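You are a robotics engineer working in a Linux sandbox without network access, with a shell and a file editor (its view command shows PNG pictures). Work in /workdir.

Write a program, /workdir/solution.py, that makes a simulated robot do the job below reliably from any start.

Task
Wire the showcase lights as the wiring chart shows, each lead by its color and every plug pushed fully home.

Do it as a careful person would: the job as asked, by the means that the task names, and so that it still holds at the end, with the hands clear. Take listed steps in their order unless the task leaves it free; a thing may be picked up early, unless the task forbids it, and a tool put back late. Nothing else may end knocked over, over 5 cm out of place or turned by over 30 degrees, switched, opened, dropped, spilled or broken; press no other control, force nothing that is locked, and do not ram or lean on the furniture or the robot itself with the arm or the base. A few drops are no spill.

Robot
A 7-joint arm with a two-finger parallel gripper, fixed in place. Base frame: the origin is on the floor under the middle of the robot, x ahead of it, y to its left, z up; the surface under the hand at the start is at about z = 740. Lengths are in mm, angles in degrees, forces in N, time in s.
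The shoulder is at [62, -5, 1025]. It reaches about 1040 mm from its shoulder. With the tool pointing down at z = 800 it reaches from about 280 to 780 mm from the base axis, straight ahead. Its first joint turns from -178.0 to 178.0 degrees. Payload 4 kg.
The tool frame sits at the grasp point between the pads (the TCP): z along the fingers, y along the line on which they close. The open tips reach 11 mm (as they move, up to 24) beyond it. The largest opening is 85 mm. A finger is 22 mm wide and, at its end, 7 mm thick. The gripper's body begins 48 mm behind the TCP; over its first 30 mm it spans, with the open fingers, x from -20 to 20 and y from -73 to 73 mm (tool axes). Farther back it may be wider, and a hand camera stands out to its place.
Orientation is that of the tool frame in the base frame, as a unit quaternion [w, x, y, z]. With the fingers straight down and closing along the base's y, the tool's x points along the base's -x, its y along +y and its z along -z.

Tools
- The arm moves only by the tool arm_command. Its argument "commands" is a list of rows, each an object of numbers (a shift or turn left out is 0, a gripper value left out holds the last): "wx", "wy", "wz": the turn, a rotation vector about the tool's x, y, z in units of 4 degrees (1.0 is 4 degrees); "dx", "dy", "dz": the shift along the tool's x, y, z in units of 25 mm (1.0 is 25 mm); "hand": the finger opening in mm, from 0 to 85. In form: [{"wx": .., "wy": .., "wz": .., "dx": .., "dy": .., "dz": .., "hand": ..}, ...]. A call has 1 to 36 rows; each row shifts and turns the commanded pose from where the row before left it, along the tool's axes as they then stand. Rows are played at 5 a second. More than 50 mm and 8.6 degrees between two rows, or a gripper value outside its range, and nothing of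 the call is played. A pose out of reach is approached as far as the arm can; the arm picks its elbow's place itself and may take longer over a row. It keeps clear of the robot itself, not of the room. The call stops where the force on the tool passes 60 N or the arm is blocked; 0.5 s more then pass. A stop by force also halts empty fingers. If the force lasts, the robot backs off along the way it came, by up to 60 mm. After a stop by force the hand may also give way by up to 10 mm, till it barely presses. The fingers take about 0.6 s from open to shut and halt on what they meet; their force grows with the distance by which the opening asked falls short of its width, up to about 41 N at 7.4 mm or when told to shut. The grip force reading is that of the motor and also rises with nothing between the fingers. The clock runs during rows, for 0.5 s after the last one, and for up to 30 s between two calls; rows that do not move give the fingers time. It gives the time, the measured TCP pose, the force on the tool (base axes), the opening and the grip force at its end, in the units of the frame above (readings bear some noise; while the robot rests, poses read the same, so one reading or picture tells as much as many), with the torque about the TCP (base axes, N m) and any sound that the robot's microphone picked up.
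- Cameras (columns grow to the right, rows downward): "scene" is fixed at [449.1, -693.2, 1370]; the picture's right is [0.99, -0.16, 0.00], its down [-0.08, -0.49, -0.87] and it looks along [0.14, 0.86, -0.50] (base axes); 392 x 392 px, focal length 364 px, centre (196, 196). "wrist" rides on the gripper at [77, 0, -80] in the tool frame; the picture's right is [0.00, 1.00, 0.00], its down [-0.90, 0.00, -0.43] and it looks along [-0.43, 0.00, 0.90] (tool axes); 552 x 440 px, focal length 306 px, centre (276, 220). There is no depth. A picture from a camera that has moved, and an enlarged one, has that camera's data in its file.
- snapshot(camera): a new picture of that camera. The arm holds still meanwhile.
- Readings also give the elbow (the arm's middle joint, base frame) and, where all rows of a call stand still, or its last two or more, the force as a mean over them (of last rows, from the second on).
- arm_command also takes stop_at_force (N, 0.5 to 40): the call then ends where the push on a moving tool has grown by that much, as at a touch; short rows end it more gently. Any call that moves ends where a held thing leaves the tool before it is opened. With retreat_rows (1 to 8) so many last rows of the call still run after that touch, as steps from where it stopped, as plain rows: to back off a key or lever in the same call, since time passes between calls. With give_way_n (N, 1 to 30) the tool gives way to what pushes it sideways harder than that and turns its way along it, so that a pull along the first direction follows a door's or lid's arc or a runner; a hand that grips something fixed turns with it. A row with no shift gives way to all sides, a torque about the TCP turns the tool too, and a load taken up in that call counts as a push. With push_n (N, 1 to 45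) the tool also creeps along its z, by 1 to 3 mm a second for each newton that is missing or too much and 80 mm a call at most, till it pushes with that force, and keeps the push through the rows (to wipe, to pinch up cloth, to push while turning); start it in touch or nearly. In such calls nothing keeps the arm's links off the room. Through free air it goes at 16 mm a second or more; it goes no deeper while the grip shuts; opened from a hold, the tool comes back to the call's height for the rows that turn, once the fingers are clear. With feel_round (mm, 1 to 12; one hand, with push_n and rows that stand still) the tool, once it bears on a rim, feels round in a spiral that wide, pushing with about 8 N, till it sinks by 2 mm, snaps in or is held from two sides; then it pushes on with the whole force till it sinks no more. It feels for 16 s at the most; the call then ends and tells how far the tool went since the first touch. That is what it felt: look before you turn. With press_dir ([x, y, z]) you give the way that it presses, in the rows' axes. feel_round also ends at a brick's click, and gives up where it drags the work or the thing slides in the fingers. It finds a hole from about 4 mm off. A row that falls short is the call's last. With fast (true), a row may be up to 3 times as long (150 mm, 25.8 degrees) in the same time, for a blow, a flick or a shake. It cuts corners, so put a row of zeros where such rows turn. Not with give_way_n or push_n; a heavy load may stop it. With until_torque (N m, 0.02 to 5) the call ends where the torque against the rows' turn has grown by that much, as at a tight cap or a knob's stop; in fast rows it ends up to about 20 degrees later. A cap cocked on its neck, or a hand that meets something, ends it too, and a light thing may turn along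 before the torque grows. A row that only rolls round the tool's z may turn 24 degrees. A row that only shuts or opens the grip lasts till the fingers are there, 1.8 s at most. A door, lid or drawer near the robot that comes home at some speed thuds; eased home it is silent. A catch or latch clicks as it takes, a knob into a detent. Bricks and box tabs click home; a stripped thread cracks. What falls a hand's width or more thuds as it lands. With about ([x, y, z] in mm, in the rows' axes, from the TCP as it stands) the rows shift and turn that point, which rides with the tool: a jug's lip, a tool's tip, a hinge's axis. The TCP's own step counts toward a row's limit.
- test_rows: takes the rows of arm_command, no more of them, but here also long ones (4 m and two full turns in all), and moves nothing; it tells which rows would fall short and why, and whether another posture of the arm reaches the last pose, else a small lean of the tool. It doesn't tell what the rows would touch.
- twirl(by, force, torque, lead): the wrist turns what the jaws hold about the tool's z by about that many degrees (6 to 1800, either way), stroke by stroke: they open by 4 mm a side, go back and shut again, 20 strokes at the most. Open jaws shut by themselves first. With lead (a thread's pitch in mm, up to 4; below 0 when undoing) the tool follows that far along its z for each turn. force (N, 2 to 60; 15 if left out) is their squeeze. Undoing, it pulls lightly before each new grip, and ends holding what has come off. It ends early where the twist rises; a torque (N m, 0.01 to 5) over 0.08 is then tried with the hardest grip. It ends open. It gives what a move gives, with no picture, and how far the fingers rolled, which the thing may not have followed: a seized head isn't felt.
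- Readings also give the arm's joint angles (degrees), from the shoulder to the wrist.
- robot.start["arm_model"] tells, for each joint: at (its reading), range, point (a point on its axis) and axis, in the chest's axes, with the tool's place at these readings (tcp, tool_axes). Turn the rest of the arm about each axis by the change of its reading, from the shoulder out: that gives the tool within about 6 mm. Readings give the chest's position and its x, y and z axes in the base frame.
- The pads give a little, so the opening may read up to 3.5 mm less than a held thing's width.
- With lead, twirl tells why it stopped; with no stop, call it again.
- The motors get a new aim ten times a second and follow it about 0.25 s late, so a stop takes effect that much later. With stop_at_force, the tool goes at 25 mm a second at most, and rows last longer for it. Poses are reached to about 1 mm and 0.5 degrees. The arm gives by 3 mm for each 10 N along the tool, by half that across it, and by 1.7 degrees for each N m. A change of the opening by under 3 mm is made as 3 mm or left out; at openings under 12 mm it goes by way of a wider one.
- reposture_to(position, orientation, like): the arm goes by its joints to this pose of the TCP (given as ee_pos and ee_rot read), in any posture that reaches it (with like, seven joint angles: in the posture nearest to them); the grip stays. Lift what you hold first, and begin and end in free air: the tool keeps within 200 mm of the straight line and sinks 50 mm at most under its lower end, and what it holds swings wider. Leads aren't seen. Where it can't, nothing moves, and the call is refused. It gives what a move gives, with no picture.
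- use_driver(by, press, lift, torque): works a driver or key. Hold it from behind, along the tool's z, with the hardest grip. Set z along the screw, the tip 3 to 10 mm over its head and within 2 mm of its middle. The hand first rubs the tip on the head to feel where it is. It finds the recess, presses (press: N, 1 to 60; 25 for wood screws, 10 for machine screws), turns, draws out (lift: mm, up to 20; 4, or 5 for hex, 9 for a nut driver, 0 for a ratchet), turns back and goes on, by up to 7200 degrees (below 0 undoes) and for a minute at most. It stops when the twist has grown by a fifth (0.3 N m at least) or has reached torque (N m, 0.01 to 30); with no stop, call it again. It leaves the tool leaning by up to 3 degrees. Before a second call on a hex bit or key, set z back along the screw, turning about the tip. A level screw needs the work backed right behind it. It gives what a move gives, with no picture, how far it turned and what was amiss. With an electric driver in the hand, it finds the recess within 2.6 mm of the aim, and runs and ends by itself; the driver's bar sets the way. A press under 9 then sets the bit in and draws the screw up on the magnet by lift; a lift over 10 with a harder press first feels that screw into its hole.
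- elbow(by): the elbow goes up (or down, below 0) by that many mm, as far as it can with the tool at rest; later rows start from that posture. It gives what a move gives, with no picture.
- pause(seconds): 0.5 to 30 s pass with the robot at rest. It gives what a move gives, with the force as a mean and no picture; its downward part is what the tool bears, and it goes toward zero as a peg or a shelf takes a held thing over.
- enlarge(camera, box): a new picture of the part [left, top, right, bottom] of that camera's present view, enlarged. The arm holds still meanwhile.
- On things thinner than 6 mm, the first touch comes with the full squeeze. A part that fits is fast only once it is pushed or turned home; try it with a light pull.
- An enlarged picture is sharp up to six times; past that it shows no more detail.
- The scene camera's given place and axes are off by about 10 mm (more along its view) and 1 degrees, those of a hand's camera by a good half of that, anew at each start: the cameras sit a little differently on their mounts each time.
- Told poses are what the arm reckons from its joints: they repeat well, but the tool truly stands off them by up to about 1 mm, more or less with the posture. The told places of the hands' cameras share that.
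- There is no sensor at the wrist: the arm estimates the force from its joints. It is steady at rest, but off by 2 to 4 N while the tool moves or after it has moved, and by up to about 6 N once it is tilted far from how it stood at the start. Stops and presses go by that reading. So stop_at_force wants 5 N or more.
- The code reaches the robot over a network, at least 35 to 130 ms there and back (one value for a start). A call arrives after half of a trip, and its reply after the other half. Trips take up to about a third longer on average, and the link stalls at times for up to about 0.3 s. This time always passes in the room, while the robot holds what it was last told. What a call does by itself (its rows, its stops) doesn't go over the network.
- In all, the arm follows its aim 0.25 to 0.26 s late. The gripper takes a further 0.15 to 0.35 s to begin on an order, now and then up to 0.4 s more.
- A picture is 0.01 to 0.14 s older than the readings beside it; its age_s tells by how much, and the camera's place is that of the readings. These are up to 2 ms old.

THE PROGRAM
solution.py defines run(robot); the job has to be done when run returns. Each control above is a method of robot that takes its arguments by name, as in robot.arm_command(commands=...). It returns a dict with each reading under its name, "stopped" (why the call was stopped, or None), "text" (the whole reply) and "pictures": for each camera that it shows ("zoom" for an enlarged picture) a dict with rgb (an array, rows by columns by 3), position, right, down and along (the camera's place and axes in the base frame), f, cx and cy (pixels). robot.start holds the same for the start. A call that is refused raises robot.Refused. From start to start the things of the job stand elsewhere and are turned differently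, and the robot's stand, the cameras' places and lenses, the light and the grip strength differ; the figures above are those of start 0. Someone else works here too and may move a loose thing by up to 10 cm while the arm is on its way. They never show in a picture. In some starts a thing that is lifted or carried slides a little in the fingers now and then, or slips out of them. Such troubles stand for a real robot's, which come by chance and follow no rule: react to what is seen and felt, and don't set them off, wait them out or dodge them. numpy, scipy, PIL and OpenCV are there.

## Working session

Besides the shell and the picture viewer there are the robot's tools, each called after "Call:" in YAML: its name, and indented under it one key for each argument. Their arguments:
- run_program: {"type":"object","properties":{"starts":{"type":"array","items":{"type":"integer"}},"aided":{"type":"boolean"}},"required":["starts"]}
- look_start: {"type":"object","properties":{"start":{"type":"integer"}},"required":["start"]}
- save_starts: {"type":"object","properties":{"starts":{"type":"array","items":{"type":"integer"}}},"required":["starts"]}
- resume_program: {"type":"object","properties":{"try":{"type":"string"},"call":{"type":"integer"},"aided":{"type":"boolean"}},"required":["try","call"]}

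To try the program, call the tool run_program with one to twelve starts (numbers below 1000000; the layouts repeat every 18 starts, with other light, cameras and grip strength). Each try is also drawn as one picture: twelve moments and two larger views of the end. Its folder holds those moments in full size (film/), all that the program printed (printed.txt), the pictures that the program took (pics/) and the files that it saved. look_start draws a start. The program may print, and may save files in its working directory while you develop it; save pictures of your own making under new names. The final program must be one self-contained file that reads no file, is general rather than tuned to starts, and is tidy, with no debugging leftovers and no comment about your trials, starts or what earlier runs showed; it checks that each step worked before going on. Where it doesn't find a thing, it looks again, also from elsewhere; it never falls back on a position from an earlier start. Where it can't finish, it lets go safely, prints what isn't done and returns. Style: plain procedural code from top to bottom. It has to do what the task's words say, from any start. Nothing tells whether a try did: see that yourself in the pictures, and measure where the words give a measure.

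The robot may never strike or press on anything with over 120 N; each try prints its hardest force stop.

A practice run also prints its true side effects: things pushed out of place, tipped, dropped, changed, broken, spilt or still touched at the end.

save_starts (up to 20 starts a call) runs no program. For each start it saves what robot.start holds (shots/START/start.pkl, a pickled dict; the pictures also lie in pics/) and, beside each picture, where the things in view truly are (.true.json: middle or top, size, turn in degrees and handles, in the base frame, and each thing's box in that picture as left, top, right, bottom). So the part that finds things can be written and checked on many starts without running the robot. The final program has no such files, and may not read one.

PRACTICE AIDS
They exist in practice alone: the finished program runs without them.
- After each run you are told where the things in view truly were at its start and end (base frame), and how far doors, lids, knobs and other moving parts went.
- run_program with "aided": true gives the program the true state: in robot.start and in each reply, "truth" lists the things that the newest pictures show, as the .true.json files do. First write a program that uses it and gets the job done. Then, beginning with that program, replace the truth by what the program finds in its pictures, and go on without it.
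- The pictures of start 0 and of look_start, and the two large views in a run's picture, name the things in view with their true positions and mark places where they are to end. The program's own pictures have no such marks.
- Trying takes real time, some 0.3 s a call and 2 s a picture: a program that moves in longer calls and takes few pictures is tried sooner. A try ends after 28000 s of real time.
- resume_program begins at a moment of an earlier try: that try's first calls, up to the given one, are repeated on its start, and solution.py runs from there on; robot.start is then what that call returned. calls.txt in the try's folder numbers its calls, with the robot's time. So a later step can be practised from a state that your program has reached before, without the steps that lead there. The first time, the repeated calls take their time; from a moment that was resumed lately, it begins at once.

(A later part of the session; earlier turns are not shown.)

View /workdir/view/a.png

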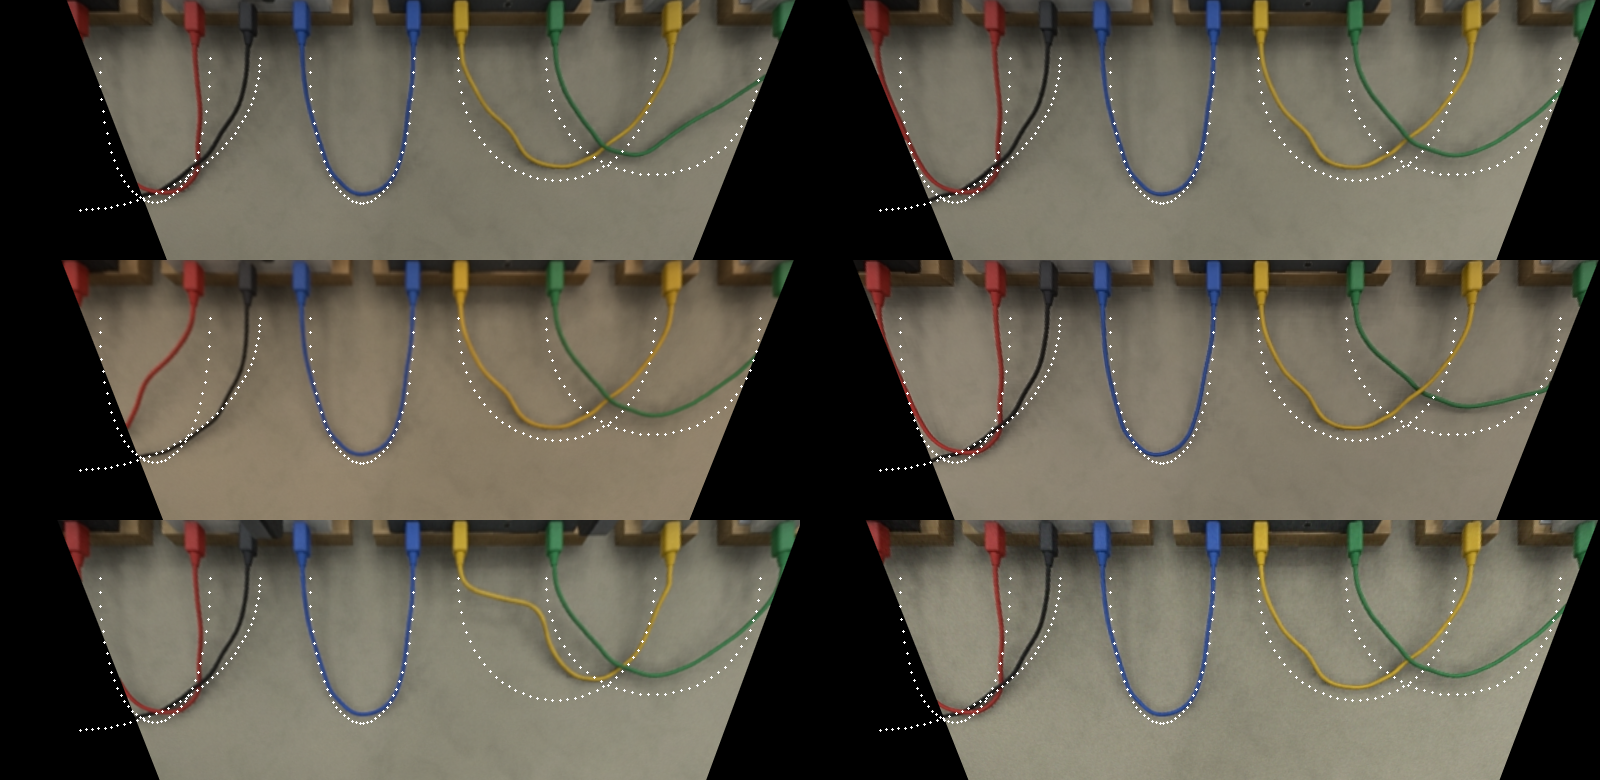

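```bash
cd /workdir && ls && wc -l dev/*.py && cat dev/p1.py
```

```text
dev
pics
runs
shots
solution.py
start0
view
    14 dev/calls.py
    11 dev/ed.py
   906 dev/main.py
    32 dev/mot.py
   328 dev/p1.py
   231 dev/p2.py
   347 dev/p3.py
    18 dev/pic.py
    18 dev/sm.py
     5 dev/solution_dev.py
    14 dev/t1.py
    17 dev/t10.py
    23 dev/t11.py
    18 dev/t12.py
    17 dev/t13.py
    20 dev/t14.py
    25 dev/t15.py
    21 dev/t16.py
    14 dev/t2.py
    54 dev/t3.py
    13 dev/t4.py
    20 dev/t5.py
    15 dev/t6.py
    25 dev/t7.py
    14 dev/t8.py
    29 dev/t9.py
    32 dev/util.py
    29 dev/wrap.py
  2310 total
"""Wire the showcase lights: find the sockets, then plug in each lead by its color."""
from types import SimpleNamespace

import cv2
import numpy as np
from scipy.optimize import least_squares
from scipy.spatial.transform import Rotation

# The devices stand in one row. Row frame: origin at the power supply's socket,
# u to the right along the row, v into the sockets, w up.
# Socket: (u, radius of its hole, grey level of the face round it)
SOCKETS = {
    "power supply OUT": (0, 3.3, 15), "dimmer IN": (110, 3.3, 98),
    "dimmer SENSOR": (160, 2.2, 98), "dimmer OUT": (210, 3.3, 98),
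    "splitter IN": (314, 3.3, 36), "splitter A": (358, 3.3, 36),
    "splitter B": (402, 3.3, 36), "splitter C": (446, 3.3, 36),
    "shelf light IN": (555, 3.3, 88), "puck light IN": (660, 3.3, 100),
}
# Device: (left end, right end, depth, grey level of its top, of its face)
DEVICES = [(-78, 30, 60, 45, 15), (86, 234, 86, 180, 98), (292, 469, 50, 80, 36),
           (536, 574, 240, 190, 88), (641, 679, 80, 190, 100)]
BENCH_W, BOARD_W, DEVICE_TOP_W = -32.3, -10.5, 15.0
LYING_W = BENCH_W + 6.5

# The wiring chart: each lead's sockets, from left to right.
WIRING = {
    "black": ["dimmer SENSOR"],
    "red": ["power supply OUT", "dimmer IN"],
    "blue": ["dimmer OUT", "splitter IN"],
    "yellow": ["splitter A", "shelf light IN"],
    "green": ["splitter C", "puck light IN"],
}
BODY_HALF = 14.0
PIN = {"black": 14.0, "red": 9.5, "blue": 9.5, "yellow": 9.5, "green": 9.5}
PICK_OPENING = 26

UP = np.array([0.0, 0.0, 1.0])
CAMERA_AT = np.array([77.0, 0.0, -81.7])
CAMERA_AXES = np.array([[0, -0.9027, -0.4303], [1, 0, 0], [0, -0.4303, 0.9027]])
WRIST_LENGTH, ARM_REACH = 310.0, 700.0


# ---------------------------------------------------------------- geometry

def turn(axis, degrees):
    return Rotation.from_euler(axis, degrees, degrees=True).as_matrix()


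def tool_axes(heading, pitch=0.0, roll=0.0):
    """Fingers down, camera behind; pitch leans them ahead, roll to the left."""
    return turn("z", heading) @ turn("x", roll) @ turn("y", -pitch) @ np.diag([-1.0, 1.0, -1.0])


def to_base(row, points):
    return row[:3] + (np.asarray(points, float) if len(points) else np.zeros((0, 3))) @ turn("z", row[3] - 90).T


def to_row(row, points):
    return (np.asarray(points, float) - row[:3]) @ turn("z", row[3] - 90)


def view_of(picture, mount=np.zeros(6)):
    """A picture with its camera's pose, corrected by the mount's shift and turn."""
    axes = np.column_stack([picture["right"], picture["down"], picture["along"]])
    return SimpleNamespace(
        rgb=picture["rgb"], f=picture["f"], centre=np.array([picture["cx"], picture["cy"]]),
        at=picture["position"] + axes @ mount[:3],
        axes=axes @ Rotation.from_rotvec(mount[3:], degrees=True).as_matrix())


def in_tool(picture):
    """The same wrist picture with its camera's pose given in the tool frame."""
    right, down, along = CAMERA_AXES.T
    return dict(picture, position=CAMERA_AT, right=right, down=down, along=along)


def project(view, points):
    local = (points - view.at) @ view.axes
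    return view.centre + view.f * local[..., :2] / np.maximum(local[..., 2:], 1e-3)


def rays(view, pixels):
    flat = (pixels - view.centre) / view.f
    ways = np.concatenate([flat, np.ones_like(flat[..., :1])], -1) @ view.axes.T
    return ways / np.linalg.norm(ways, axis=-1, keepdims=True)


def sample(image, pixels, outside=np.nan):
    grid = np.clip(pixels - 0.5, -9, 9999).astype(np.float32)
    return cv2.remap(image, grid[..., 0], grid[..., 1], cv2.INTER_LINEAR,
                     borderMode=cv2.BORDER_CONSTANT, borderValue=(outside,) * 3)


def grey(rgb):
    return rgb.astype(np.float32).mean(axis=2)


def lattice(*steps):
    return np.stack(np.meshgrid(*steps, indexing="ij"), -1).reshape(-1, len(steps))


def around(half, step):
    return np.arange(-half, half + step / 2, step)


# ---------------------------------------------------------------- moving

def pose(job):
    w, x, y, z = job.reading["ee_rot"]
    return np.array(job.reading["ee_pos"]), Rotation.from_quat([x, y, z, w]).as_matrix()


def rows_between(start, goal, step):
    (p0, axes), (p1, goal_axes) = start, goal
    twist = Rotation.from_matrix(axes.T @ goal_axes).as_rotvec(degrees=True)
    count = int(max(1, np.ceil(np.linalg.norm(p1 - p0) / step), np.ceil(np.linalg.norm(twist) / 7)))
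    rows = []
    for _ in range(count):
        values = np.r_[axes.T @ (p1 - p0) / count / 25, twist / count / 4]
        rows.append(dict(zip(("dx", "dy", "dz", "wx", "wy", "wz"), map(float, values))))
        axes = axes @ Rotation.from_rotvec(twist / count, degrees=True).as_matrix()
    return rows


def play(job, rows, **options):
    for first in range(0, len(rows), 36):
        job.reading = job.robot.arm_command(commands=rows[first:first + 36], **options)
        if job.reading["stopped"]:
            return False
    return True


def move(job, *waypoints, hand=None, step=30, **options):
    """Go through the (position, axes) waypoints and settle; True if the last one was reached."""
    path = [pose(job), *waypoints]
    rows = [r for a, b in zip(path, path[1:]) for r in rows_between(a, b, step)] + [{}, {}]
    if hand is not None:
        rows[0]["hand"] = float(hand)
    return play(job, rows, **options) and np.linalg.norm(pose(job)[0] - path[-1][0]) < 4


def photo(job):
    return job.robot.snapshot(camera="wrist")["pictures"]["wrist"]


# ---------------------------------------------------------------- the row of devices

def row_pattern():
    """Points on and before the devices (row frame) with their grey level and brownness."""
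    points, looks = [], []

    def add(us, vs, ws, level, brown=0.0):
        block = lattice(us, vs, ws)
        points.append(block)
        looks.append(np.tile([np.log(level), brown], (len(block), 1)))

    for left, right, depth, top, face in DEVICES:
        us = np.linspace(left + 5, right - 5, (right - left) // 16 + 1)
        add(us, np.linspace(6, depth - 6, depth // 40 + 2), [DEVICE_TOP_W], top)
        add(us, [0], [-4], face)
        add(np.r_[left - 10, us, right + 10], [-2], [-21], 70, 0.5)
        add([left - 9, right + 9], [5, 15], [BOARD_W], 100, 0.5)
        add(np.r_[left - 25, us, right + 25], [-28], [BENCH_W], 115, 0.17)
    return np.concatenate(points), np.concatenate(looks)


def row_scores(views, yaw, origins, blur):
    """How well the pattern of the row matches the views, for each origin at this yaw."""
    points, looks = row_pattern()
    places = origins[:, None] + points @ turn("z", yaw - 90).T
    total = np.zeros(len(origins))
    for view in views:
        seen = sample(view.features[blur], project(view, places))
        valid = np.isfinite(seen[..., 0])
        count = valid.sum(1) + 1e-6
        seen = np.nan_to_num(seen)
        for channel in (0, 1):
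            a, b = seen[..., channel], valid * looks[:, channel]
            sa, sb = a.sum(1), b.sum(1)
            spread = ((a * a).sum(1) - sa * sa / count + 0.003 * len(points)) \
                * ((b * b).sum(1) - sb * sb / count + 0.003 * len(points))
            total += ((a * b).sum(1) - sa * sb / count) / np.sqrt(spread) * np.sqrt(count / len(points))
    return total / (2 * len(views))


def add_row_features(view, hidden=None):
    logs = np.log(view.rgb.astype(np.float32) + 8)
    image = np.dstack([logs.mean(axis=2), logs[..., 0] - logs[..., 2]])
    view.features = {blur: cv2.GaussianBlur(image, (0, 0), blur) for blur in (1, 2)}
    if hidden is not None:
        for features in view.features.values():
            features[hidden] = np.nan
    return view


def polish_row(views, row, half, step, half_yaw, step_yaw):
    middle = np.array([300.0, 0.0, 0.0])
    best = (-1.0, row)
    for yaw in row[3] + around(half_yaw, step_yaw):
        origin = to_base(row, middle) - turn("z", yaw - 90) @ middle
        origins = origin + lattice(around(half, step), around(half, step), [0])
        scores = row_scores(views, yaw, origins, 1)
        best = max(best, (scores.max(), np.r_[origins[scores.argmax()], yaw]), key=lambda b: b[0])
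    return best


def search_row(views, bench_z=740.0):
    """The best place for the row anywhere round the robot, with its sockets towards it."""
    places = lattice(np.arange(-620, 100, 16.0), np.arange(400, 760, 12.0), [bench_z - BENCH_W])
    found = []
    for yaw in np.arange(-180, 180, 3.0):
        origins = places @ turn("z", yaw - 90).T
        middles = project(views[0], origins + turn("z", yaw - 90) @ [300, 0, 0])
        origins = origins[((middles > 0) & (middles < views[0].rgb.shape[1::-1])).all(1)]
        if len(origins):
            scores = row_scores(views, yaw, origins, 2)
            found.append((scores.max(), np.r_[origins[scores.argmax()], yaw]))
    found.sort(key=lambda f: -f[0])
    return max((polish_row(views, row, 16, 4, 3, 1) for _, row in found[:6]), key=lambda f: f[0])


# ---------------------------------------------------------------- the hand camera's mount

def finger_outline(width):
    """Points on the open pads' outline, each with a partner 0.4 mm inside it (tool frame)."""
    arc = np.radians(np.arange(10, 90, 10))
    edge = [(-11, z, -1, 0) for z in np.arange(-14, 4, 1.5)] + [(x, 9.3, 0, 1) for x in np.arange(-6, 7, 1.5)]
    edge += [(-6 - 5 * np.cos(a), 4.3 + 5 * np.sin(a), -np.cos(a), np.sin(a)) for a in arc]
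    points = [(x, width / 2, z, nx, 0, nz) for x, z, nx, nz in edge]
    points += [(9.86, width / 2 + y, 7.47, 0.77, 0, 0.64) for y in np.arange(0.5, 6.6, 0.5)]
    points = np.array(points)
    points = np.concatenate([points, points * [1, -1, 1, 1, -1, 1]])
    return points[:, :3], points[:, 3:]


def fit_mount_shift(pictures, width, mount):
    """Shift of the camera that lays the pads' known outline on the fingers in the pictures."""
    brightest = np.max([grey(p["rgb"]) for p in pictures], axis=0)
    view = view_of(in_tool(pictures[0]), np.r_[0, 0, 0, mount[3:]])
    image = np.minimum(brightest, 0.85 * np.median(brightest[:200]))
    points, normals = finger_outline(width)
    shift = np.zeros(3)
    for half, step, gap, blur in ((15, 1.0, 1.6, 1.5), (2, 0.25, 0.8, 0.8), (0.4, 0.08, 0.6, 0.6)):
        shifts = shift + lattice(*[around(half, step)] * 3)
        moved = points - (shifts @ CAMERA_AXES.T)[:, None]
        smooth = cv2.GaussianBlur(image, (0, 0), blur)
        contrast = sample(smooth, project(view, moved + gap * normals), 0) \
            - sample(smooth, project(view, moved - gap * normals), 0)
        shift = shifts[contrast.mean(1).argmax()]
    return shift, contrast.mean(1).max() / np.median(image[:200])


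def behind_fingers(picture, mount, width, margin=1.0):
    """Mask of the pixels in which the gripper may hide the room."""
    view = view_of(in_tool(picture), mount)
    height, breadth = picture["rgb"].shape[:2]
    ways = rays(view, np.dstack(np.meshgrid(np.arange(breadth), np.arange(height))) + 0.5)
    ahead = np.minimum(ways[..., 0], -1e-6)
    near, far = (view.at + ways * ((x - view.at[0]) / ahead)[..., None] for x in (11, -11))
    beyond = near[..., 2] > finger_reach(width) - 4.2 + margin
    between = (np.maximum(abs(near[..., 1]), abs(far[..., 1])) < width / 2 - margin) & (far[..., 2] > -22)
    return ~(beyond | between)


def finger_reach(width):
    """How far the finger tips stand beyond the TCP."""
    return float(np.interp(width, [0, 13, 28, 40, 60, 85], [24.0, 24.0, 23.4, 22.2, 18.8, 11.0]))


# ---------------------------------------------------------------- sockets

def find_socket(view, row, name, near, window):
    """Pixel of the socket's middle within `window` mm of `near` (row frame), and its match."""
    _, radius, level = SOCKETS[name]
    step = 0.2
    us = around(window + 6, step)
    face = near + np.dstack([*np.meshgrid(us, -us), np.zeros((len(us), len(us)))])[..., [0, 2, 1]]
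    image = sample(grey(view.rgb), project(view, to_base(row, face)), 0)
    distance = np.hypot(*np.meshgrid(around(6, step), around(6, step)))
    ring = 27 + 61 * np.clip((distance - radius) / step + 0.5, 0, 1) \
        + (level - 88) * np.clip((distance - radius - 0.7) / step + 0.5, 0, 1)
    blur = max(0.15, 0.7 * np.linalg.norm(to_base(row, near) - view.at) / view.f)
    ring = cv2.GaussianBlur(ring.astype(np.float32), (0, 0), blur / step, borderType=cv2.BORDER_REPLICATE)
    match = cv2.matchTemplate(image, ring, cv2.TM_CCOEFF_NORMED)
    i, j = np.unravel_index(match.argmax(), match.shape)
    if not (0 < i < len(match) - 1 and 0 < j < len(match) - 1):
        return None, 0.0
    di, dj = ((a - c) / (2 * (a - 2 * b + c) - 1e-9) for a, b, c in (match[i - 1:i + 2, j], match[i, j - 1:j + 2]))
    middle = near + [(j + dj) * step - window, 0, window - (i + di) * step]
    return project(view, to_base(row, middle)), float(match[i, j])


def fit_sockets(job, pictures, window):
    """Fit the row, each socket and the camera's turn to the sockets seen in the pictures."""
    names = list(SOCKETS)
    nominal = np.array([[SOCKETS[name][0], 0.0, 0.0] for name in names])
    hidden = behind_fingers(pictures[0], job.mount, 85, margin=3)
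    sightings = []
    for k, picture in enumerate(pictures):
        view = view_of(picture, job.mount)
        for s, name in enumerate(names):
            x, y = project(view, to_base(job.row, job.sockets[name])).astype(int)
            if 25 < x < hidden.shape[1] - 25 and 25 < y < hidden.shape[0] - 25 and not hidden[y + 8, x]:
                pixel, match = find_socket(view, job.row, name, job.sockets[name], window)
                if match > 0.68:
                    sightings.append((k, s, *pixel))
    if len(sightings) < 10:
        return dict.fromkeys(names, 0)
    sightings = np.array(sightings)
    shot, socket = sightings[:, :2].astype(int).T

    def misfit(x):
        places = to_base(x[:4], nominal + x[7:37].reshape(-1, 3))
        slack = x[37:].reshape(-1, 3)
        pixels = np.zeros((len(sightings), 2))
        for k, picture in enumerate(pictures):
            view = view_of(picture, np.r_[job.mount[:3], x[4:7]])
            pixels[shot == k] = project(view, places[socket[shot == k]] - slack[k])
        return np.r_[(pixels - sightings[:, 2:]).ravel() / 0.25, x[4:7] / 0.7, x[7:37] / job.socket_sd, x[37:] / 0.4]

    first = np.r_[job.row, job.mount[3:], np.zeros(30 + 3 * len(pictures))]
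    fit = least_squares(misfit, first, loss="soft_l1", max_nfev=40)
    fit = least_squares(misfit, fit.x, loss="cauchy", f_scale=2, max_nfev=40)
    job.row, job.mount = fit.x[:4], np.r_[job.mount[:3], fit.x[4:7]]
    job.sockets = dict(zip(names, nominal + fit.x[7:37].reshape(-1, 3)))
    good = abs(fit.fun[:2 * len(sightings)].reshape(-1, 2)).max(1) < 4
    job.dbg = (len(sightings), int(good.sum()), float(np.sqrt(np.mean(fit.fun[:2 * len(sightings)].reshape(-1, 2)[good] ** 2)) * .25), fit.x[37:].std())
    return {name: int((good & (socket == s)).sum()) for s, name in enumerate(names)}
```

```bash
cd /workdir && cat dev/p2.py
```

```text
# ---------------------------------------------------------------- plugs in pictures

def ramp(values, zero, one):
    return np.clip((values - zero) / (one - zero), 0, 1)


def color_maps(rgb, bench):
    """For each lead color, how strongly each pixel shows it (1 on the lead, 0 on the bench)."""
    level = cv2.GaussianBlur(rgb.astype(np.float32), (0, 0), 0.6) / bench.astype(np.float32)
    r, g, b = np.moveaxis(level, 2, 0)
    top = level.max(axis=2)
    scale = np.maximum(top, 0.3)
    maps = {"red": ramp((r - g - np.maximum(g - b, 0)) / scale, 0.1, 0.45),
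            "blue": ramp((b - np.maximum(r, g)) / scale, 0.18, 0.45),
            "yellow": ramp((np.minimum(r, g) - b) / scale, 0.28, 0.52),
            "green": ramp(np.minimum(g - r, 2.2 * (g - b)) / scale, 0.1, 0.4)}
    colored = cv2.dilate(np.max(list(maps.values()), axis=0), np.ones((3, 3)))
    # Shadows keep the bench's warm hue; black plastic is cooler.
    cool = cv2.GaussianBlur((b - r) / (top + 0.05), (0, 0), 0.7) + 0.5 * np.maximum(0.55 - top, 0)
    maps["black"] = ramp(top, 0.85, 0.62) * ramp(cool, 0.05, 0.15) * ramp(colored, 0.6, 0)
    return maps


def look(job, box=None):
    """A wrist view, whole or enlarged, with its color maps; what the gripper hides is NaN."""
    picture = photo(job) if box is None else job.robot.enlarge(camera="wrist", box=box)["pictures"]["zoom"]
    return with_maps(job, picture, job.reading["width"])


def with_maps(job, picture, width):
    view = view_of(picture, job.mount)
    view.picture = picture
    hidden = behind_fingers(picture, job.mount, width)
    if picture["f"] < 400:
        spots = to_base(job.row, lattice(np.arange(-150, 800, 8), np.arange(-280, -30, 8), [BENCH_W]))
        shown = sample(np.where(hidden[..., None], np.nan, view.rgb).astype(np.float32), project(view, spots)[None])[0]
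        shown = shown[np.isfinite(shown[:, 0])]
        if len(shown) > 150:
            job.bench_rgb = np.median(shown, axis=0)
    view.maps = {color: np.where(hidden, np.nan, m).astype(np.float32)
                 for color, m in color_maps(view.rgb, job.bench_rgb).items()}
    return view


def plug_stencil(heading):
    """Weights on a 1 mm grid that answer to a plug's body and strain relief at this heading."""
    u, v = np.meshgrid(around(30, 1), around(30, 1))
    ahead = v * np.cos(np.radians(heading)) - u * np.sin(np.radians(heading))
    aside = abs(u * np.cos(np.radians(heading)) + v * np.sin(np.radians(heading)))
    parts = [(1.0, (abs(ahead) < 12.5) & (aside < 6) & (aside > 2.5)),
             (0.3, (abs(ahead + 20) < 4.5) & (aside < 2.8)),
             (-0.8, (abs(ahead) < 14) & (abs(aside - 11.5) < 2)),
             (-0.3, (abs(ahead + 22) < 3.5) & (abs(aside - 8) < 2)),
             (-0.4, (abs(ahead - 21.5) < 3) & (aside < 7))]
    return sum(weight * part / part.sum() for weight, part in parts).astype(np.float32) / 1.3


def loose_plugs(job, view, color):
    """Plugs of this color that lie on the bench in the view, best first."""
    us, vs = np.arange(-260.0, 900), np.arange(-350.0, 20)
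    spots = to_base(job.row, np.dstack([*np.meshgrid(us, vs), np.full((len(vs), len(us)), LYING_W)]))
    shown = sample(view.maps[color], project(view, spots))
    whole = cv2.erode(np.isfinite(shown).astype(np.uint8), np.ones((25, 25))) > 0
    shown = np.nan_to_num(shown)
    headings = np.arange(-180, 180, 10)
    scores = np.array([cv2.filter2D(shown, -1, plug_stencil(h)) for h in headings])
    best = scores.max(axis=0) * whole * (vs < -6)[:, None]
    seated = project(view, to_base(job.row, [job.sockets[name] - [0, BODY_HALF, 0] for name in job.plugged]).reshape(-1, 3))
    plugs = []
    while best.max() > 0.55 and len(plugs) < 3:
        i, j = np.unravel_index(best.argmax(), best.shape)
        score, at = best[i, j], spots[i, j]
        best[max(i - 24, 0):i + 25, max(j - 24, 0):j + 25] = 0
        mm_per_pixel = np.linalg.norm(at - view.at) / view.f
        if not (np.linalg.norm(seated - project(view, at), axis=1) * mm_per_pixel < 12).any():
            axes = turn("z", job.row[3] + headings[scores[:, i, j].argmax()])
            plugs.append(SimpleNamespace(at=at, axes=axes, score=score))
    return plugs


def body_outline(view, at, axes):
    """Points on the plug's body (its own frame) that form its outline, and their normals in the view."""
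    ball = lattice(*[around(1, 0.5)] * 3)
    ball = ball[abs(ball).max(axis=1) == 1]
    corners = lattice([-12, 12], [-4.5, 4.5], [-4.5, 4.5])
    points = (corners[:, None] + 2 * ball / np.linalg.norm(ball, axis=1, keepdims=True)).reshape(-1, 3)
    pixels = project(view, at + points @ axes.T)
    hull = cv2.convexHull(pixels.astype(np.float32), returnPoints=False)[:, 0]
    hull = np.r_[hull, hull[0]]
    steps = np.diff(pixels[hull], axis=0)
    run_length = np.r_[0, np.cumsum(np.linalg.norm(steps, axis=1))]
    marks = np.linspace(0, run_length[-1], 120, endpoint=False) + 1e-6
    outline = np.column_stack([np.interp(marks, run_length, points[hull, k]) for k in range(3)])
    normals = steps[np.searchsorted(run_length, marks) - 1, ::-1] * [1, -1]
    return outline, normals / np.linalg.norm(normals, axis=1, keepdims=True)


def fit_plug(views, color, plug, leeway, reach=(4.0, 2.0, 1.0), front=BODY_HALF + 1):
    """Move a plug (by about `leeway`: mm, then degrees, in its own axes) onto its outline in the views."""
    def moved(x):
        return plug.at + plug.axes @ x[:3], plug.axes @ Rotation.from_rotvec(x[3:], degrees=True).as_matrix()

    def misfit(x):
        at, axes = moved(x)
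        gaps = [((project(view, at + points @ axes.T) - edges) * normals).sum(axis=1) / scale / 0.5
                for view, points, normals, edges, scale in matches]
        return np.concatenate(gaps + [x / leeway])

    x = np.zeros(6)
    for span in reach:
        matches, shown = [], 0
        for view in views:
            at, axes = moved(x)
            points, normals = body_outline(view, at, axes)
            points, normals = points[points[:, 0] < front], normals[points[:, 0] < front]
            scale = view.f / np.linalg.norm(at - view.at)
            offsets = around(span + 0.8, 0.1)
            lines = project(view, at + points @ axes.T)[:, None] + normals[:, None] * offsets[:, None] * scale
            profile = sample(view.maps[color], lines)
            drop = np.nan_to_num(profile[:, :-16] - profile[:, 16:], nan=-1)
            peak = drop.argmax(axis=1)
            near = (abs(np.arange(drop.shape[1]) - peak[:, None]) <= 10) * np.maximum(drop - 0.6 * drop.max(axis=1)[:, None], 0)
            place = (near * offsets[8:-8]).sum(axis=1) / (near.sum(axis=1) + 1e-9)
            clear = np.isfinite(profile[np.arange(len(peak))[:, None], np.clip(peak[:, None] + [-2, 18], 0, len(offsets) - 1)]).all(axis=1)
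            good = (drop.max(axis=1) > 0.35) & clear
            edges = lines[:, len(offsets) // 2] + normals * place[:, None] * scale
            matches.append((view, points[good], normals[good], edges[good], scale))
            shown += np.isfinite(profile[:, len(offsets) // 2]).sum()
        x = least_squares(misfit, x, loss="soft_l1", f_scale=0.7).x
    at, axes = moved(x)
    fitting = int((abs(misfit(x)[:-6]) < 1.2).sum())
    return SimpleNamespace(at=at, axes=axes, shift=x, fitting=fitting, share=fitting / max(shown, 1))


def heading_of(job, axes):
    return (np.degrees(np.arctan2(axes[1, 0], axes[0, 0])) - job.row[3] + 180) % 360 - 180


# ---------------------------------------------------------------- getting ready

def in_reach(job, position, axes):
    return np.linalg.norm(position - WRIST_LENGTH * axes[:, 2] - job.shoulder) <= ARM_REACH


def over_row(job, point, heading=0.0, pitch=0.0):
    """Tool pose at a point of the row frame, leaned no more than the arm's reach demands."""
    position = to_base(job.row, point)
    leans = sorted(lattice(np.arange(0, 31, 5), around(35, 5)), key=np.linalg.norm)
    choices = [tool_axes(job.row[3] + heading, pitch + more, roll) for more, roll in leans]
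    return position, next((axes for axes in choices if in_reach(job, position, axes)), choices[0])


def reposture(job, position, axes, like):
    x, y, z, w = map(float, Rotation.from_matrix(axes).as_quat())
    try:
        job.reading = job.robot.reposture_to(position=position.tolist(), orientation=[w, x, y, z],
                                             like=[float(angle) for angle in like])
    except job.robot.Refused as e:
        print('refused', e)
        return False
    print('posture', job.reading['joint angles'], job.reading['clock'])
    return True


def take_posture(job):
    """Bring the arm before the row with its wrist flipped: only so can the hand turn far both ways."""
    position, axes = over_row(job, [230, -170, 270])
    move(job, (position, pose(job)[1]), hand=85)
    offset = position - job.shoulder
    azimuth = np.degrees(np.arctan2(offset[1], offset[0]))
    hand_turn = (job.row[3] - azimuth + 180) % 360 - 180
    reposture(job, position, axes, [azimuth, 20, 0, 90, 0, 75, hand_turn - 180])
    straight_wrist = job.shoulder + turn("z", azimuth) @ [490, 0, -75], tool_axes(azimuth, 35)
    for lean in (35, 40):
        move(job, (straight_wrist[0], tool_axes(azimuth, lean)))
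        joints = job.reading["joint angles"]
        print('straight', joints)
        if reposture(job, straight_wrist[0], tool_axes(azimuth, lean), [azimuth + 10, joints[1], 10, joints[3], 130, -5, 50]):
            break
    move(job, (position, axes))
    print('home', job.reading['joint angles'], job.reading['clock'])


def survey(job):
    """Measure the camera's mount and every socket from pictures along the row."""
    pictures = []
    for point, heading, pitch in (([330, -190, 200], 0, 15), ([560, -130, 130], 0, 20), ([600, -95, 90], -15, 25),
                                  ([400, -95, 90], 12, 25), ([300, -95, 90], -15, 20), ([150, -95, 90], 12, 20),
                                  ([30, -85, 90], 0, 15), ([90, -150, 160], 0, 10)):
        move(job, over_row(job, point, heading, pitch), hand=85)
        pictures.append(photo(job))
    width = job.reading["width"]
    job.mount[:3], q = fit_mount_shift(pictures, width, job.mount)
    hidden = behind_fingers(pictures[0], job.mount, width, margin=3)
    views = [add_row_features(view_of(picture, job.mount), hidden) for picture in pictures]
    row0 = job.row
    s, job.row = polish_row(views, job.row, 48, 6, 4, 1)
    s, job.row = polish_row(views, job.row, 6, 2, 1, 0.33)
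    print('coarse', row0.round(1), job.row.round(1), round(s, 2), job.mount.round(2), round(q, 2))
    for window in (9, 4, 3):
        counts = fit_sockets(job, pictures, window)
        job.mount[:3], _ = fit_mount_shift(pictures, width, job.mount)
    with_maps(job, pictures[0], width)
    print('fit', job.row.round(2), job.mount.round(2), list(counts.values()), np.round(job.dbg, 2), job.reading['joint angles'])
    print('dev', abs(np.array(list(job.sockets.values())) - [[s[0], 0, 0] for s in SOCKETS.values()]).max(0).round(1), 'dist', np.linalg.norm((to_base(job.row, list(job.sockets.values())) - job.shoulder)[:, :2], axis=1).round()[-1])
    dump(job)


def dump(job):
    import pickle
    pickle.dump({k: v for k, v in vars(job).items() if k not in ('robot', 'reading')}, open('job.pkl', 'wb'))


def truth_near(job, color, at):
    ts = [t for t in (job.robot.truth or []) if t['name'] == color + ' plug']
    if not ts:
        return None
    t = min(ts, key=lambda t: np.linalg.norm(np.array(t['centre']) - at))
    return t


def vs_truth(job, color, at, axes):
    t = truth_near(job, color, at)
    if t is None:
        return 'no truth'
    mid = at + axes[:, 0] * (PIN[color] - 10) / 2
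    return 'err', ((mid - t['centre']) @ axes).round(1).tolist(), round((np.degrees(np.arctan2(axes[1, 0], axes[0, 0])) - t['yaw'] - 90 + 180) % 360 - 180), 'tilt', t['tilt'], 'z', t['centre'][2]
```

```bash
cd /workdir && cat dev/p3.py
```

```text
# ---------------------------------------------------------------- room round a plug

def level_axes(job, heading):
    return turn("z", job.row[3] + heading)


def clutter(view, colors, at, axes, xs, ys, z=0.0):
    """Area (mm2) that these colors cover of a patch given in 1 mm steps along the axes."""
    pixels = project(view, at + lattice(xs, ys, [z]) @ axes.T)[None]
    return int(np.any([sample(view.maps[color], pixels) > 0.5 for color in colors], axis=0).sum())


def others(color):
    return [other for other in WIRING if other != color]


def covered(view, color, plug):
    return clutter(view, others(color), plug.at, plug.axes, around(15, 1), around(6, 1), 7.5) > 12


def crowded(view, color, plug):
    """Whether a cord lies where the finger tips would come down."""
    beside = np.r_[-21:-7, 8:22]
    return clutter(view, others(color), plug.at, plug.axes, around(15, 1), beside, -4.5) \
        + clutter(view, [color], plug.at, plug.axes, around(13, 1), beside[abs(beside) > 11], -4.5) > 20


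def hand_fits(job, at, axes):
    """Whether the fingers can come down here clear of the boards and of the seated plugs."""
    fixed = [lattice(np.arange(left - 18, right + 22, 4), np.arange(-2, 60, 4), [0]) for left, right, *_ in DEVICES]
    fixed += [lattice(SOCKETS[name][0] + around(6, 6), np.arange(-46, 0, 4), [0]) for name in job.plugged]
    offsets = (to_base(job.row, np.concatenate(fixed)) - at) @ axes
    return not (abs(offsets[:, :2]) < [14.5, 27]).all(axis=1).any()


# ---------------------------------------------------------------- taking a plug

def overview(job, u, v=-150, w=230):
    move(job, over_row(job, [u, v, w]), hand=85)
    return look(job)


def search(job, color, count):
    """Look for the lead's loose plugs, from further places until all of them are seen."""
    usual = job.last_seen.get(color, np.mean([SOCKETS[name][0] for name in WIRING[color]]))
    best = []
    for u, v, w in ((np.clip(usual, 80, 540), -120, 210), (150, -150, 230), (350, -150, 230), (550, -150, 230),
                    (620, -90, 150), (400, -80, 150), (200, -80, 150), (0, -90, 150)):
        plugs = loose_plugs(job, overview(job, u, v, w), color)[:count]
        best = max(best, plugs, key=lambda found: sum(plug.score for plug in found))
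        if sum(plug.score > 0.7 for plug in best) == count:
            break
    return best


def grip_pose(job, aim, heading, pitch, roll, clearance):
    """Tool pose that sets the pads on both sides of a point, with their tips just above the bench."""
    axes = tool_axes(job.row[3] + heading, pitch, roll)
    corners = lattice([-11, 11], [-PICK_OPENING / 2 - 7, PICK_OPENING / 2 + 7], [finger_reach(13)])
    height = job.row[2] + BENCH_W + clearance - (corners @ axes.T)[:, 2].min()
    return aim - axes[:, 2] * (height - aim[2]) / -axes[2, 2], axes


def usual_hold(pitch):
    """A plug's pose in the tool frame when it is gripped at this pitch."""
    return SimpleNamespace(at=np.array([-1.5, 0.0, 20.0 + pitch / 5]), axes=tool_axes(0, pitch).T)


def seat_axes(job, name, held):
    """Tool axes that point the held plug into the socket, rolled as the arm's reach demands."""
    home = to_base(job.row, job.sockets[name] - [0, BODY_HALF, 0])
    choices = [level_axes(job, 0) @ turn("x", roll) @ held.axes.T for roll in sorted(around(36, 3), key=abs)]
    return next((axes for axes in choices if in_reach(job, home - axes @ held.at, axes)), None)


def choose_lean(job, plug, name):
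    """The least pitch and roll of the hand with which it reaches both the plug and its socket."""
    leans = sorted(lattice(np.arange(0, 25, 4), around(12, 3)), key=lambda lean: np.hypot(lean[0], 2.5 * lean[1]))
    for most_roll in (22, 37):
        for pitch, roll in leans:
            seat = seat_axes(job, name, usual_hold(pitch))
            if seat is not None and abs(seat[2, 1]) < np.sin(np.radians(most_roll)) \
                    and in_reach(job, *grip_pose(job, plug.at, heading_of(job, plug.axes), pitch, roll, 2)):
                return pitch, roll
    return None


def inspect(job, color, plug, lean):
    """Measure the plug from close above; None if it is no longer there."""
    position, axes = grip_pose(job, plug.at, heading_of(job, plug.axes), *lean, 62)
    move(job, (position, axes), hand=PICK_OPENING)
    views = [look(job)]
    near = [p for p in loose_plugs(job, views[0], color) if np.linalg.norm(p.at - plug.at) < 20]
    if not near:
        print('not seen at hover')
        return None
    plug = fit_plug(views, color, near[0], [5, 5, 0.01, 0.01, 0.01, 10])
    is_covered, is_crowded = covered(views[0], color, plug), crowded(views[0], color, plug)
    print('hover', color, to_row(job.row, plug.at).round(1), round(heading_of(job, plug.axes)), 'lean', int(lean[0]), int(lean[1]), 'score', round(near[0].score, 2), round(plug.share, 2), 'covered', is_covered, 'crowded', is_crowded, vs_truth(job, color, plug.at, plug.axes))
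    plug.covered, plug.crowded = is_covered, is_crowded
    return plug


def hand_view(job, held):
    """An enlarged view of the plug between the fingers, in the tool frame."""
    x, y = project(view_of(in_tool(job.robot.start["pictures"]["wrist"]), job.mount), held.at - [8, 0, 0])
    view = look(job, [int(x) - 75, int(y) - 60, int(x) + 75, int(y) + 60])
    return SimpleNamespace(**vars(view_of(in_tool(view.picture), job.mount)), maps=view.maps)


def holding(job):
    return 11.5 < job.reading["width"] < 14.6


def let_go(job, opening=PICK_OPENING, back=0):
    """Open the fingers and draw the hand off along them, `back` mm away from the row."""
    play(job, [{"hand": float(opening)}, {}, {}])
    position, axes = pose(job)
    clear = position - 25 * axes[:, 2] - back * level_axes(job, 0)[:, 0]
    move(job, (clear, axes), (clear + 35 * UP, axes), step=15)


def true_hold(job, color):
    p, R = pose(job)
    t = truth_near(job, color, p)
    if t is None: return 'no truth'
    c = (np.array(t['centre']) - p) @ R
    return 'true centre', c.round(1).tolist(), 'tilt', t['tilt'], 'dyaw', round((t['yaw'] + 90 - np.degrees(np.arctan2(-R[1, 0], -R[0, 0])) + 180) % 360 - 180)


def take(job, color, plug, lean):
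    """Grip the plug's body; its pose in the tool frame, or None if the grip is no good."""
    position, axes = grip_pose(job, plug.at - 1.5 * plug.axes[:, 0], heading_of(job, plug.axes), *lean,
                               5.0 if plug.crowded else 2.2)
    if not move(job, (position + 55 * UP, axes), (position + 22 * UP, axes), hand=PICK_OPENING):
        print('not reached', extra(job.reading))
        return None
    if move(job, (position, axes), step=8, stop_at_force=8):
        position, axes = pose(job)
        play(job, [{"hand": 0.0}, {}, {}])
    print('grip', job.reading['ft_force'], job.reading['width'], job.reading['finger_force'], job.reading['joint angles'], job.reading['stopped'])
    if holding(job):
        held = SimpleNamespace(at=(plug.at - position) @ axes * [1, 0, 1], axes=tool_axes(0, lean[0]).T)
        view = hand_view(job, held)
        held = fit_plug([view], color, held, [4, 0.01, 0.01, 0.01, 0.01, 0.01])
        held.view = view
        print('held', held.at.round(1), held.shift.round(2)[0], held.fitting, round(held.share, 2), covered(view, color, held), true_hold(job, color))
        if held.fitting >= 8 and abs(held.shift[0]) < 4 and not covered(view, color, held):
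            held.taken_at = position, axes
            return held
    let_go(job)
    return None


def put_back(job, held):
    """Lay the plug down again where it was taken from."""
    position, axes = held.taken_at
    here, here_axes = pose(job)
    back = here - 25 * level_axes(job, 0)[:, 0] * (to_row(job.row, here)[1] > -55)
    back[2] = max(back[2], position[2] + 45)
    for waypoint in ((back, here_axes), (position + 45 * UP, axes), (position + 2 * UP, axes)):
        if holding(job):
            move(job, waypoint, step=15, stop_at_force=10)
    let_go(job)


# ---------------------------------------------------------------- freeing a plug

def cord_behind(job, view, color, plug):
    """Points on the plug's cord, 8 mm apart, each with the heading that leads along it to the plug."""
    at, heading = plug.at - 24 * plug.axes[:, 0], heading_of(job, plug.axes)
    at[2] = job.row[2] + BENCH_W + 3
    trail = []
    for _ in range(14):
        headings = heading + around(30, 3)
        lines = np.array([at - np.arange(4, 21, 2)[:, None] * level_axes(job, h)[:, 0] for h in headings])
        shown = np.nan_to_num(sample(view.maps[color], project(view, lines))).mean(axis=1)
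        if shown.max() < 0.35:
            break
        heading = np.average(headings, weights=np.maximum(shown - 0.8 * shown.max(), 0))
        at = at - 8 * level_axes(job, heading)[:, 0]
        trail.append((at, heading))
    return trail


def plan_drag(job, view, color, plug):
    """Where to take the plug's cord and where to pull it, so that the plug ends up lying free."""
    plans = []
    for k, (at, heading) in enumerate(cord_behind(job, view, color, plug)):
        axes, behind = level_axes(job, heading), 32 + 8 * k
        if not hand_fits(job, at, axes):
            continue
        at_grip = clutter(view, others(color), at, axes, around(14, 1), around(17, 1)) \
            + clutter(view, [color], at, axes, around(12, 1), np.r_[-16:-6, 7:17])
        for swing, pull in lattice(around(90, 15), [35, 55, 75, 95, 115]):
            new_axes = level_axes(job, heading + swing)
            goal = at - pull * new_axes[:, 0]
            landing = goal + behind * new_axes[:, 0]
            if pull < behind - 10 or to_row(job.row, goal)[1] < -255 or not hand_fits(job, landing, new_axes):
                continue
            at_landing = clutter(view, others(color), landing, new_axes, around(30, 1), around(27, 1))
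            askew = abs(heading_of(job, new_axes))
            cost = 3 * at_grip + at_landing + 0.3 * (behind + pull) + 0.4 * abs(swing) + 0.3 * askew \
                + 3 * max(askew - 60, 0) + 2 * max(np.linalg.norm((landing - job.shoulder)[:2]) - 720, 0) \
                + sum(60 for tried in job.dragged if np.linalg.norm(tried - at) < 10)
            plans.append((cost, at, heading, goal, swing))
    return min(plans, key=lambda plan: plan[0], default=None)


def drag(job, color, plug):
    """Pull a plug that cannot be gripped where it lies to a free spot by its cord."""
    u, v, _ = to_row(job.row, plug.at - 40 * plug.axes[:, 0])
    view = overview(job, u, min(v + 10, -60), 150)
    near = [p for p in loose_plugs(job, view, color) if np.linalg.norm(p.at - plug.at) < 20]
    plan = near and plan_drag(job, view, color, fit_plug([view], color, near[0], [5, 5, 0.01, 0.01, 0.01, 10]))
    if not plan:
        print('no drag plan', len(near))
        return
    cost, at, heading, goal, swing = plan
    print('drag', round(cost), to_row(job.row, at).round(), round(heading), to_row(job.row, goal).round(), swing)
    job.dragged.append(at)
    heading = (heading + swing / 2 + 100) % 180 - 100 - swing / 2
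    leans = sorted(lattice(around(20, 5), around(10, 5)), key=lambda lean: np.hypot(lean[0], 2.5 * lean[1]))
    lean = next((lean for lean in leans if in_reach(job, *grip_pose(job, at, heading, *lean, 0))), leans[0])
    position, axes = grip_pose(job, at, heading, *lean, 0.5)
    if move(job, (position + 60 * UP, axes), (position + 25 * UP, axes), hand=18):
        move(job, (position, axes), step=8, stop_at_force=8)
        print('at cord', (pose(job)[0] - position).round(1), job.reading['ft_force'], job.reading['stopped'])
        if abs(pose(job)[0][2] - position[2]) < 2:
            play(job, [{"hand": 0.0}, {}, {}])
            print('cord grip', job.reading['width'], job.reading['finger_force'])
            if 1 < job.reading["width"] < 8:
                move(job, (position + 6 * UP, axes), grip_pose(job, goal, heading + swing, *lean, 6.5), step=12, stop_at_force=10)
                print('dragged', job.reading['width'], job.reading['ft_force'], job.reading['stopped'])
    let_go(job, 18)


# ---------------------------------------------------------------- plugging in

def extra(r):
    K = ('clock','ee_pos','ee_rot','ft_force','moment','width','finger_force','joint angles','elbow','chest position','chest axes',"joints allow a turn about the tool's z of")
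    return [l for l in r['text'].split('\n') if l.split(':')[0] not in K]


def push(job, **options):
    """Push the held plug straight into the row; True if it was heard to snap home."""
    inward = level_axes(job, 0)[:, 0] @ pose(job)[1]
    play(job, [{}] * 12, push_n=24, press_dir=inward.tolist(), **options)
    print('pushed', options, to_row(job.row, pose(job)[0]).round(1), (np.array(job.reading['ft_force']) @ turn('z', job.row[3] - 90)).round(1), job.reading['clock'], extra(job.reading))
    snapped = "snap" in job.reading["text"]
    play(job, [{}] * 6, push_n=1, press_dir=inward.tolist())
    return snapped


def plug_in(job, color, held, name):
    """Carry the held plug to its socket and push it home; True if it snapped in."""
    axes = seat_axes(job, name, held)
    if axes is None:
        return False
    inward = level_axes(job, 0)[:, 0]
    tip = held.at + held.axes[:, 0] * (BODY_HALF + PIN[color])
    touch = to_base(job.row, job.sockets[name]) - axes @ tip
    position, taken_axes = held.taken_at
    if not move(job, (position + 48 * UP, taken_axes), (touch - 45 * inward + 25 * UP, axes),
                (touch - 12 * inward + 12 * UP, axes), (touch - 10 * inward, axes), step=20, stop_at_force=12):
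        print('carry stopped', job.reading['width'], job.reading['ft_force'], extra(job.reading))
        return False
    view = hand_view(job, held)
    seen = fit_plug([view], color, held, [4, 0.01, 0.01, 0.01, 0.01, 0.01])
    free = [fit_plug([v], color, held, [3, 0.01, 3, 0.01, 6, 0.01]) for v in (held.view, view)]
    print('carried', seen.shift.round(2)[0], seen.fitting, round(seen.share, 2), 'free', (free[1].shift - free[0].shift).round(1)[[0, 2, 4]], job.reading['width'], true_hold(job, color))
    if not holding(job) or abs(seen.shift[0]) > 2.5 or seen.fitting < 0.4 * held.fitting:
        return False
    for feel in (False, True):
        move(job, (touch - 2 * inward, axes), step=8)
        print('before', ((pose(job)[0] - touch) @ turn('z', job.row[3] - 90)).round(1), 'touch', to_row(job.row, touch).round(1))
        if (feel and push(job, feel_round=4)) or (holding(job) and push(job)):
            return True
        position, tilted_axes = pose(job)
        move(job, (position - inward * ((position - touch) @ inward + 8), tilted_axes), step=5)
        if not holding(job):
            break
    return False


def seat_of(job, view, name):
    """The socket's plug as the view shows it, or None if there is none."""
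    home = SimpleNamespace(at=to_base(job.row, job.sockets[name] - [0, BODY_HALF, 0]), axes=level_axes(job, 0))
    plug = fit_plug([view], job.plugged[name], home, [5, 1, 0.01, 8, 0.01, 2], (6.0, 3.0, 1.5, 1.0), front=10)
    print('seated', name, plug.shift.round(2), plug.fitting, round(plug.share, 2), vs_truth(job, job.plugged[name], home.at, home.axes))
    return plug if plug.share > 0.35 else None


def check_seats(job):
    """Look at every plugged socket; push again what stands out, and forget what has come out."""
    for name in sorted(job.plugged, key=lambda name: SOCKETS[name][0]):
        plug = seat_of(job, overview(job, SOCKETS[name][0], -35, 75), name)


def wire_one(job, color, stuck):
    """One try at seating the lead's next plug; True if it was seated."""
    free = [name for name in WIRING[color] if name not in job.plugged]
    plugs = sorted(search(job, color, len(free)), key=lambda plug: to_row(job.row, plug.at)[0])
    print('==', color, [(to_row(job.row, p.at)[:2].round().tolist(), round(heading_of(job, p.axes)), round(float(p.score), 2)) for p in plugs], job.reading['clock'])
    if not plugs:
        return False
    places, goals = [to_row(job.row, plug.at)[0] for plug in plugs], [SOCKETS[name][0] for name in free]
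    job.last_seen[color] = np.mean(places)
    # The left plug goes to the left socket. The one that need not pass the other goes first.
    left_first = abs(goals[0] - places[0]) + 500 * (goals[0] > places[-1] - 30) \
        <= abs(goals[-1] - places[-1]) + 500 * (goals[-1] < places[0] + 30)
    plug, name = (plugs[0], free[0]) if left_first else (plugs[-1], free[-1])
    lean = choose_lean(job, plug, name)
    if not stuck and lean is not None and -120 < heading_of(job, plug.axes) < 90:
        plug = inspect(job, color, plug, lean)
        if plug is None:
            return False
        if not plug.covered and hand_fits(job, plug.at, plug.axes):
            held = take(job, color, plug, lean)
            if held is None:
                return False
            if plug_in(job, color, held, name):
                job.plugged[name] = color
                let_go(job, back=4)
                return True
            put_back(job, held)
            return False
    drag(job, color, plug)
    return False


def run(robot):
    start = robot.start
    model = start["arm_model"]["point"]
    job = SimpleNamespace(robot=robot, reading=start, mount=np.zeros(6), socket_sd=1.0, plugged={}, last_seen={}, dragged=[],
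                          shoulder=np.array(start["chest position"]) + [model[0][0], model[0][1], model[1][2]],
                          sockets={name: np.array([s[0], 0.0, 0.0]) for name, s in SOCKETS.items()})
    score, job.row = search_row([add_row_features(view_of(start["pictures"]["scene"]))])
    take_posture(job)
    survey(job)
    for color in ["red", "black", "blue", "yellow", "green"]:
        failures = 0
        while failures < 8 and any(name not in job.plugged for name in WIRING[color]):
            failures = 0 if wire_one(job, color, stuck=failures % 3 == 2) else failures + 1
    check_seats(job)
    overview(job, 330)
    print('DONE', len(job.plugged), job.reading['clock'])
```

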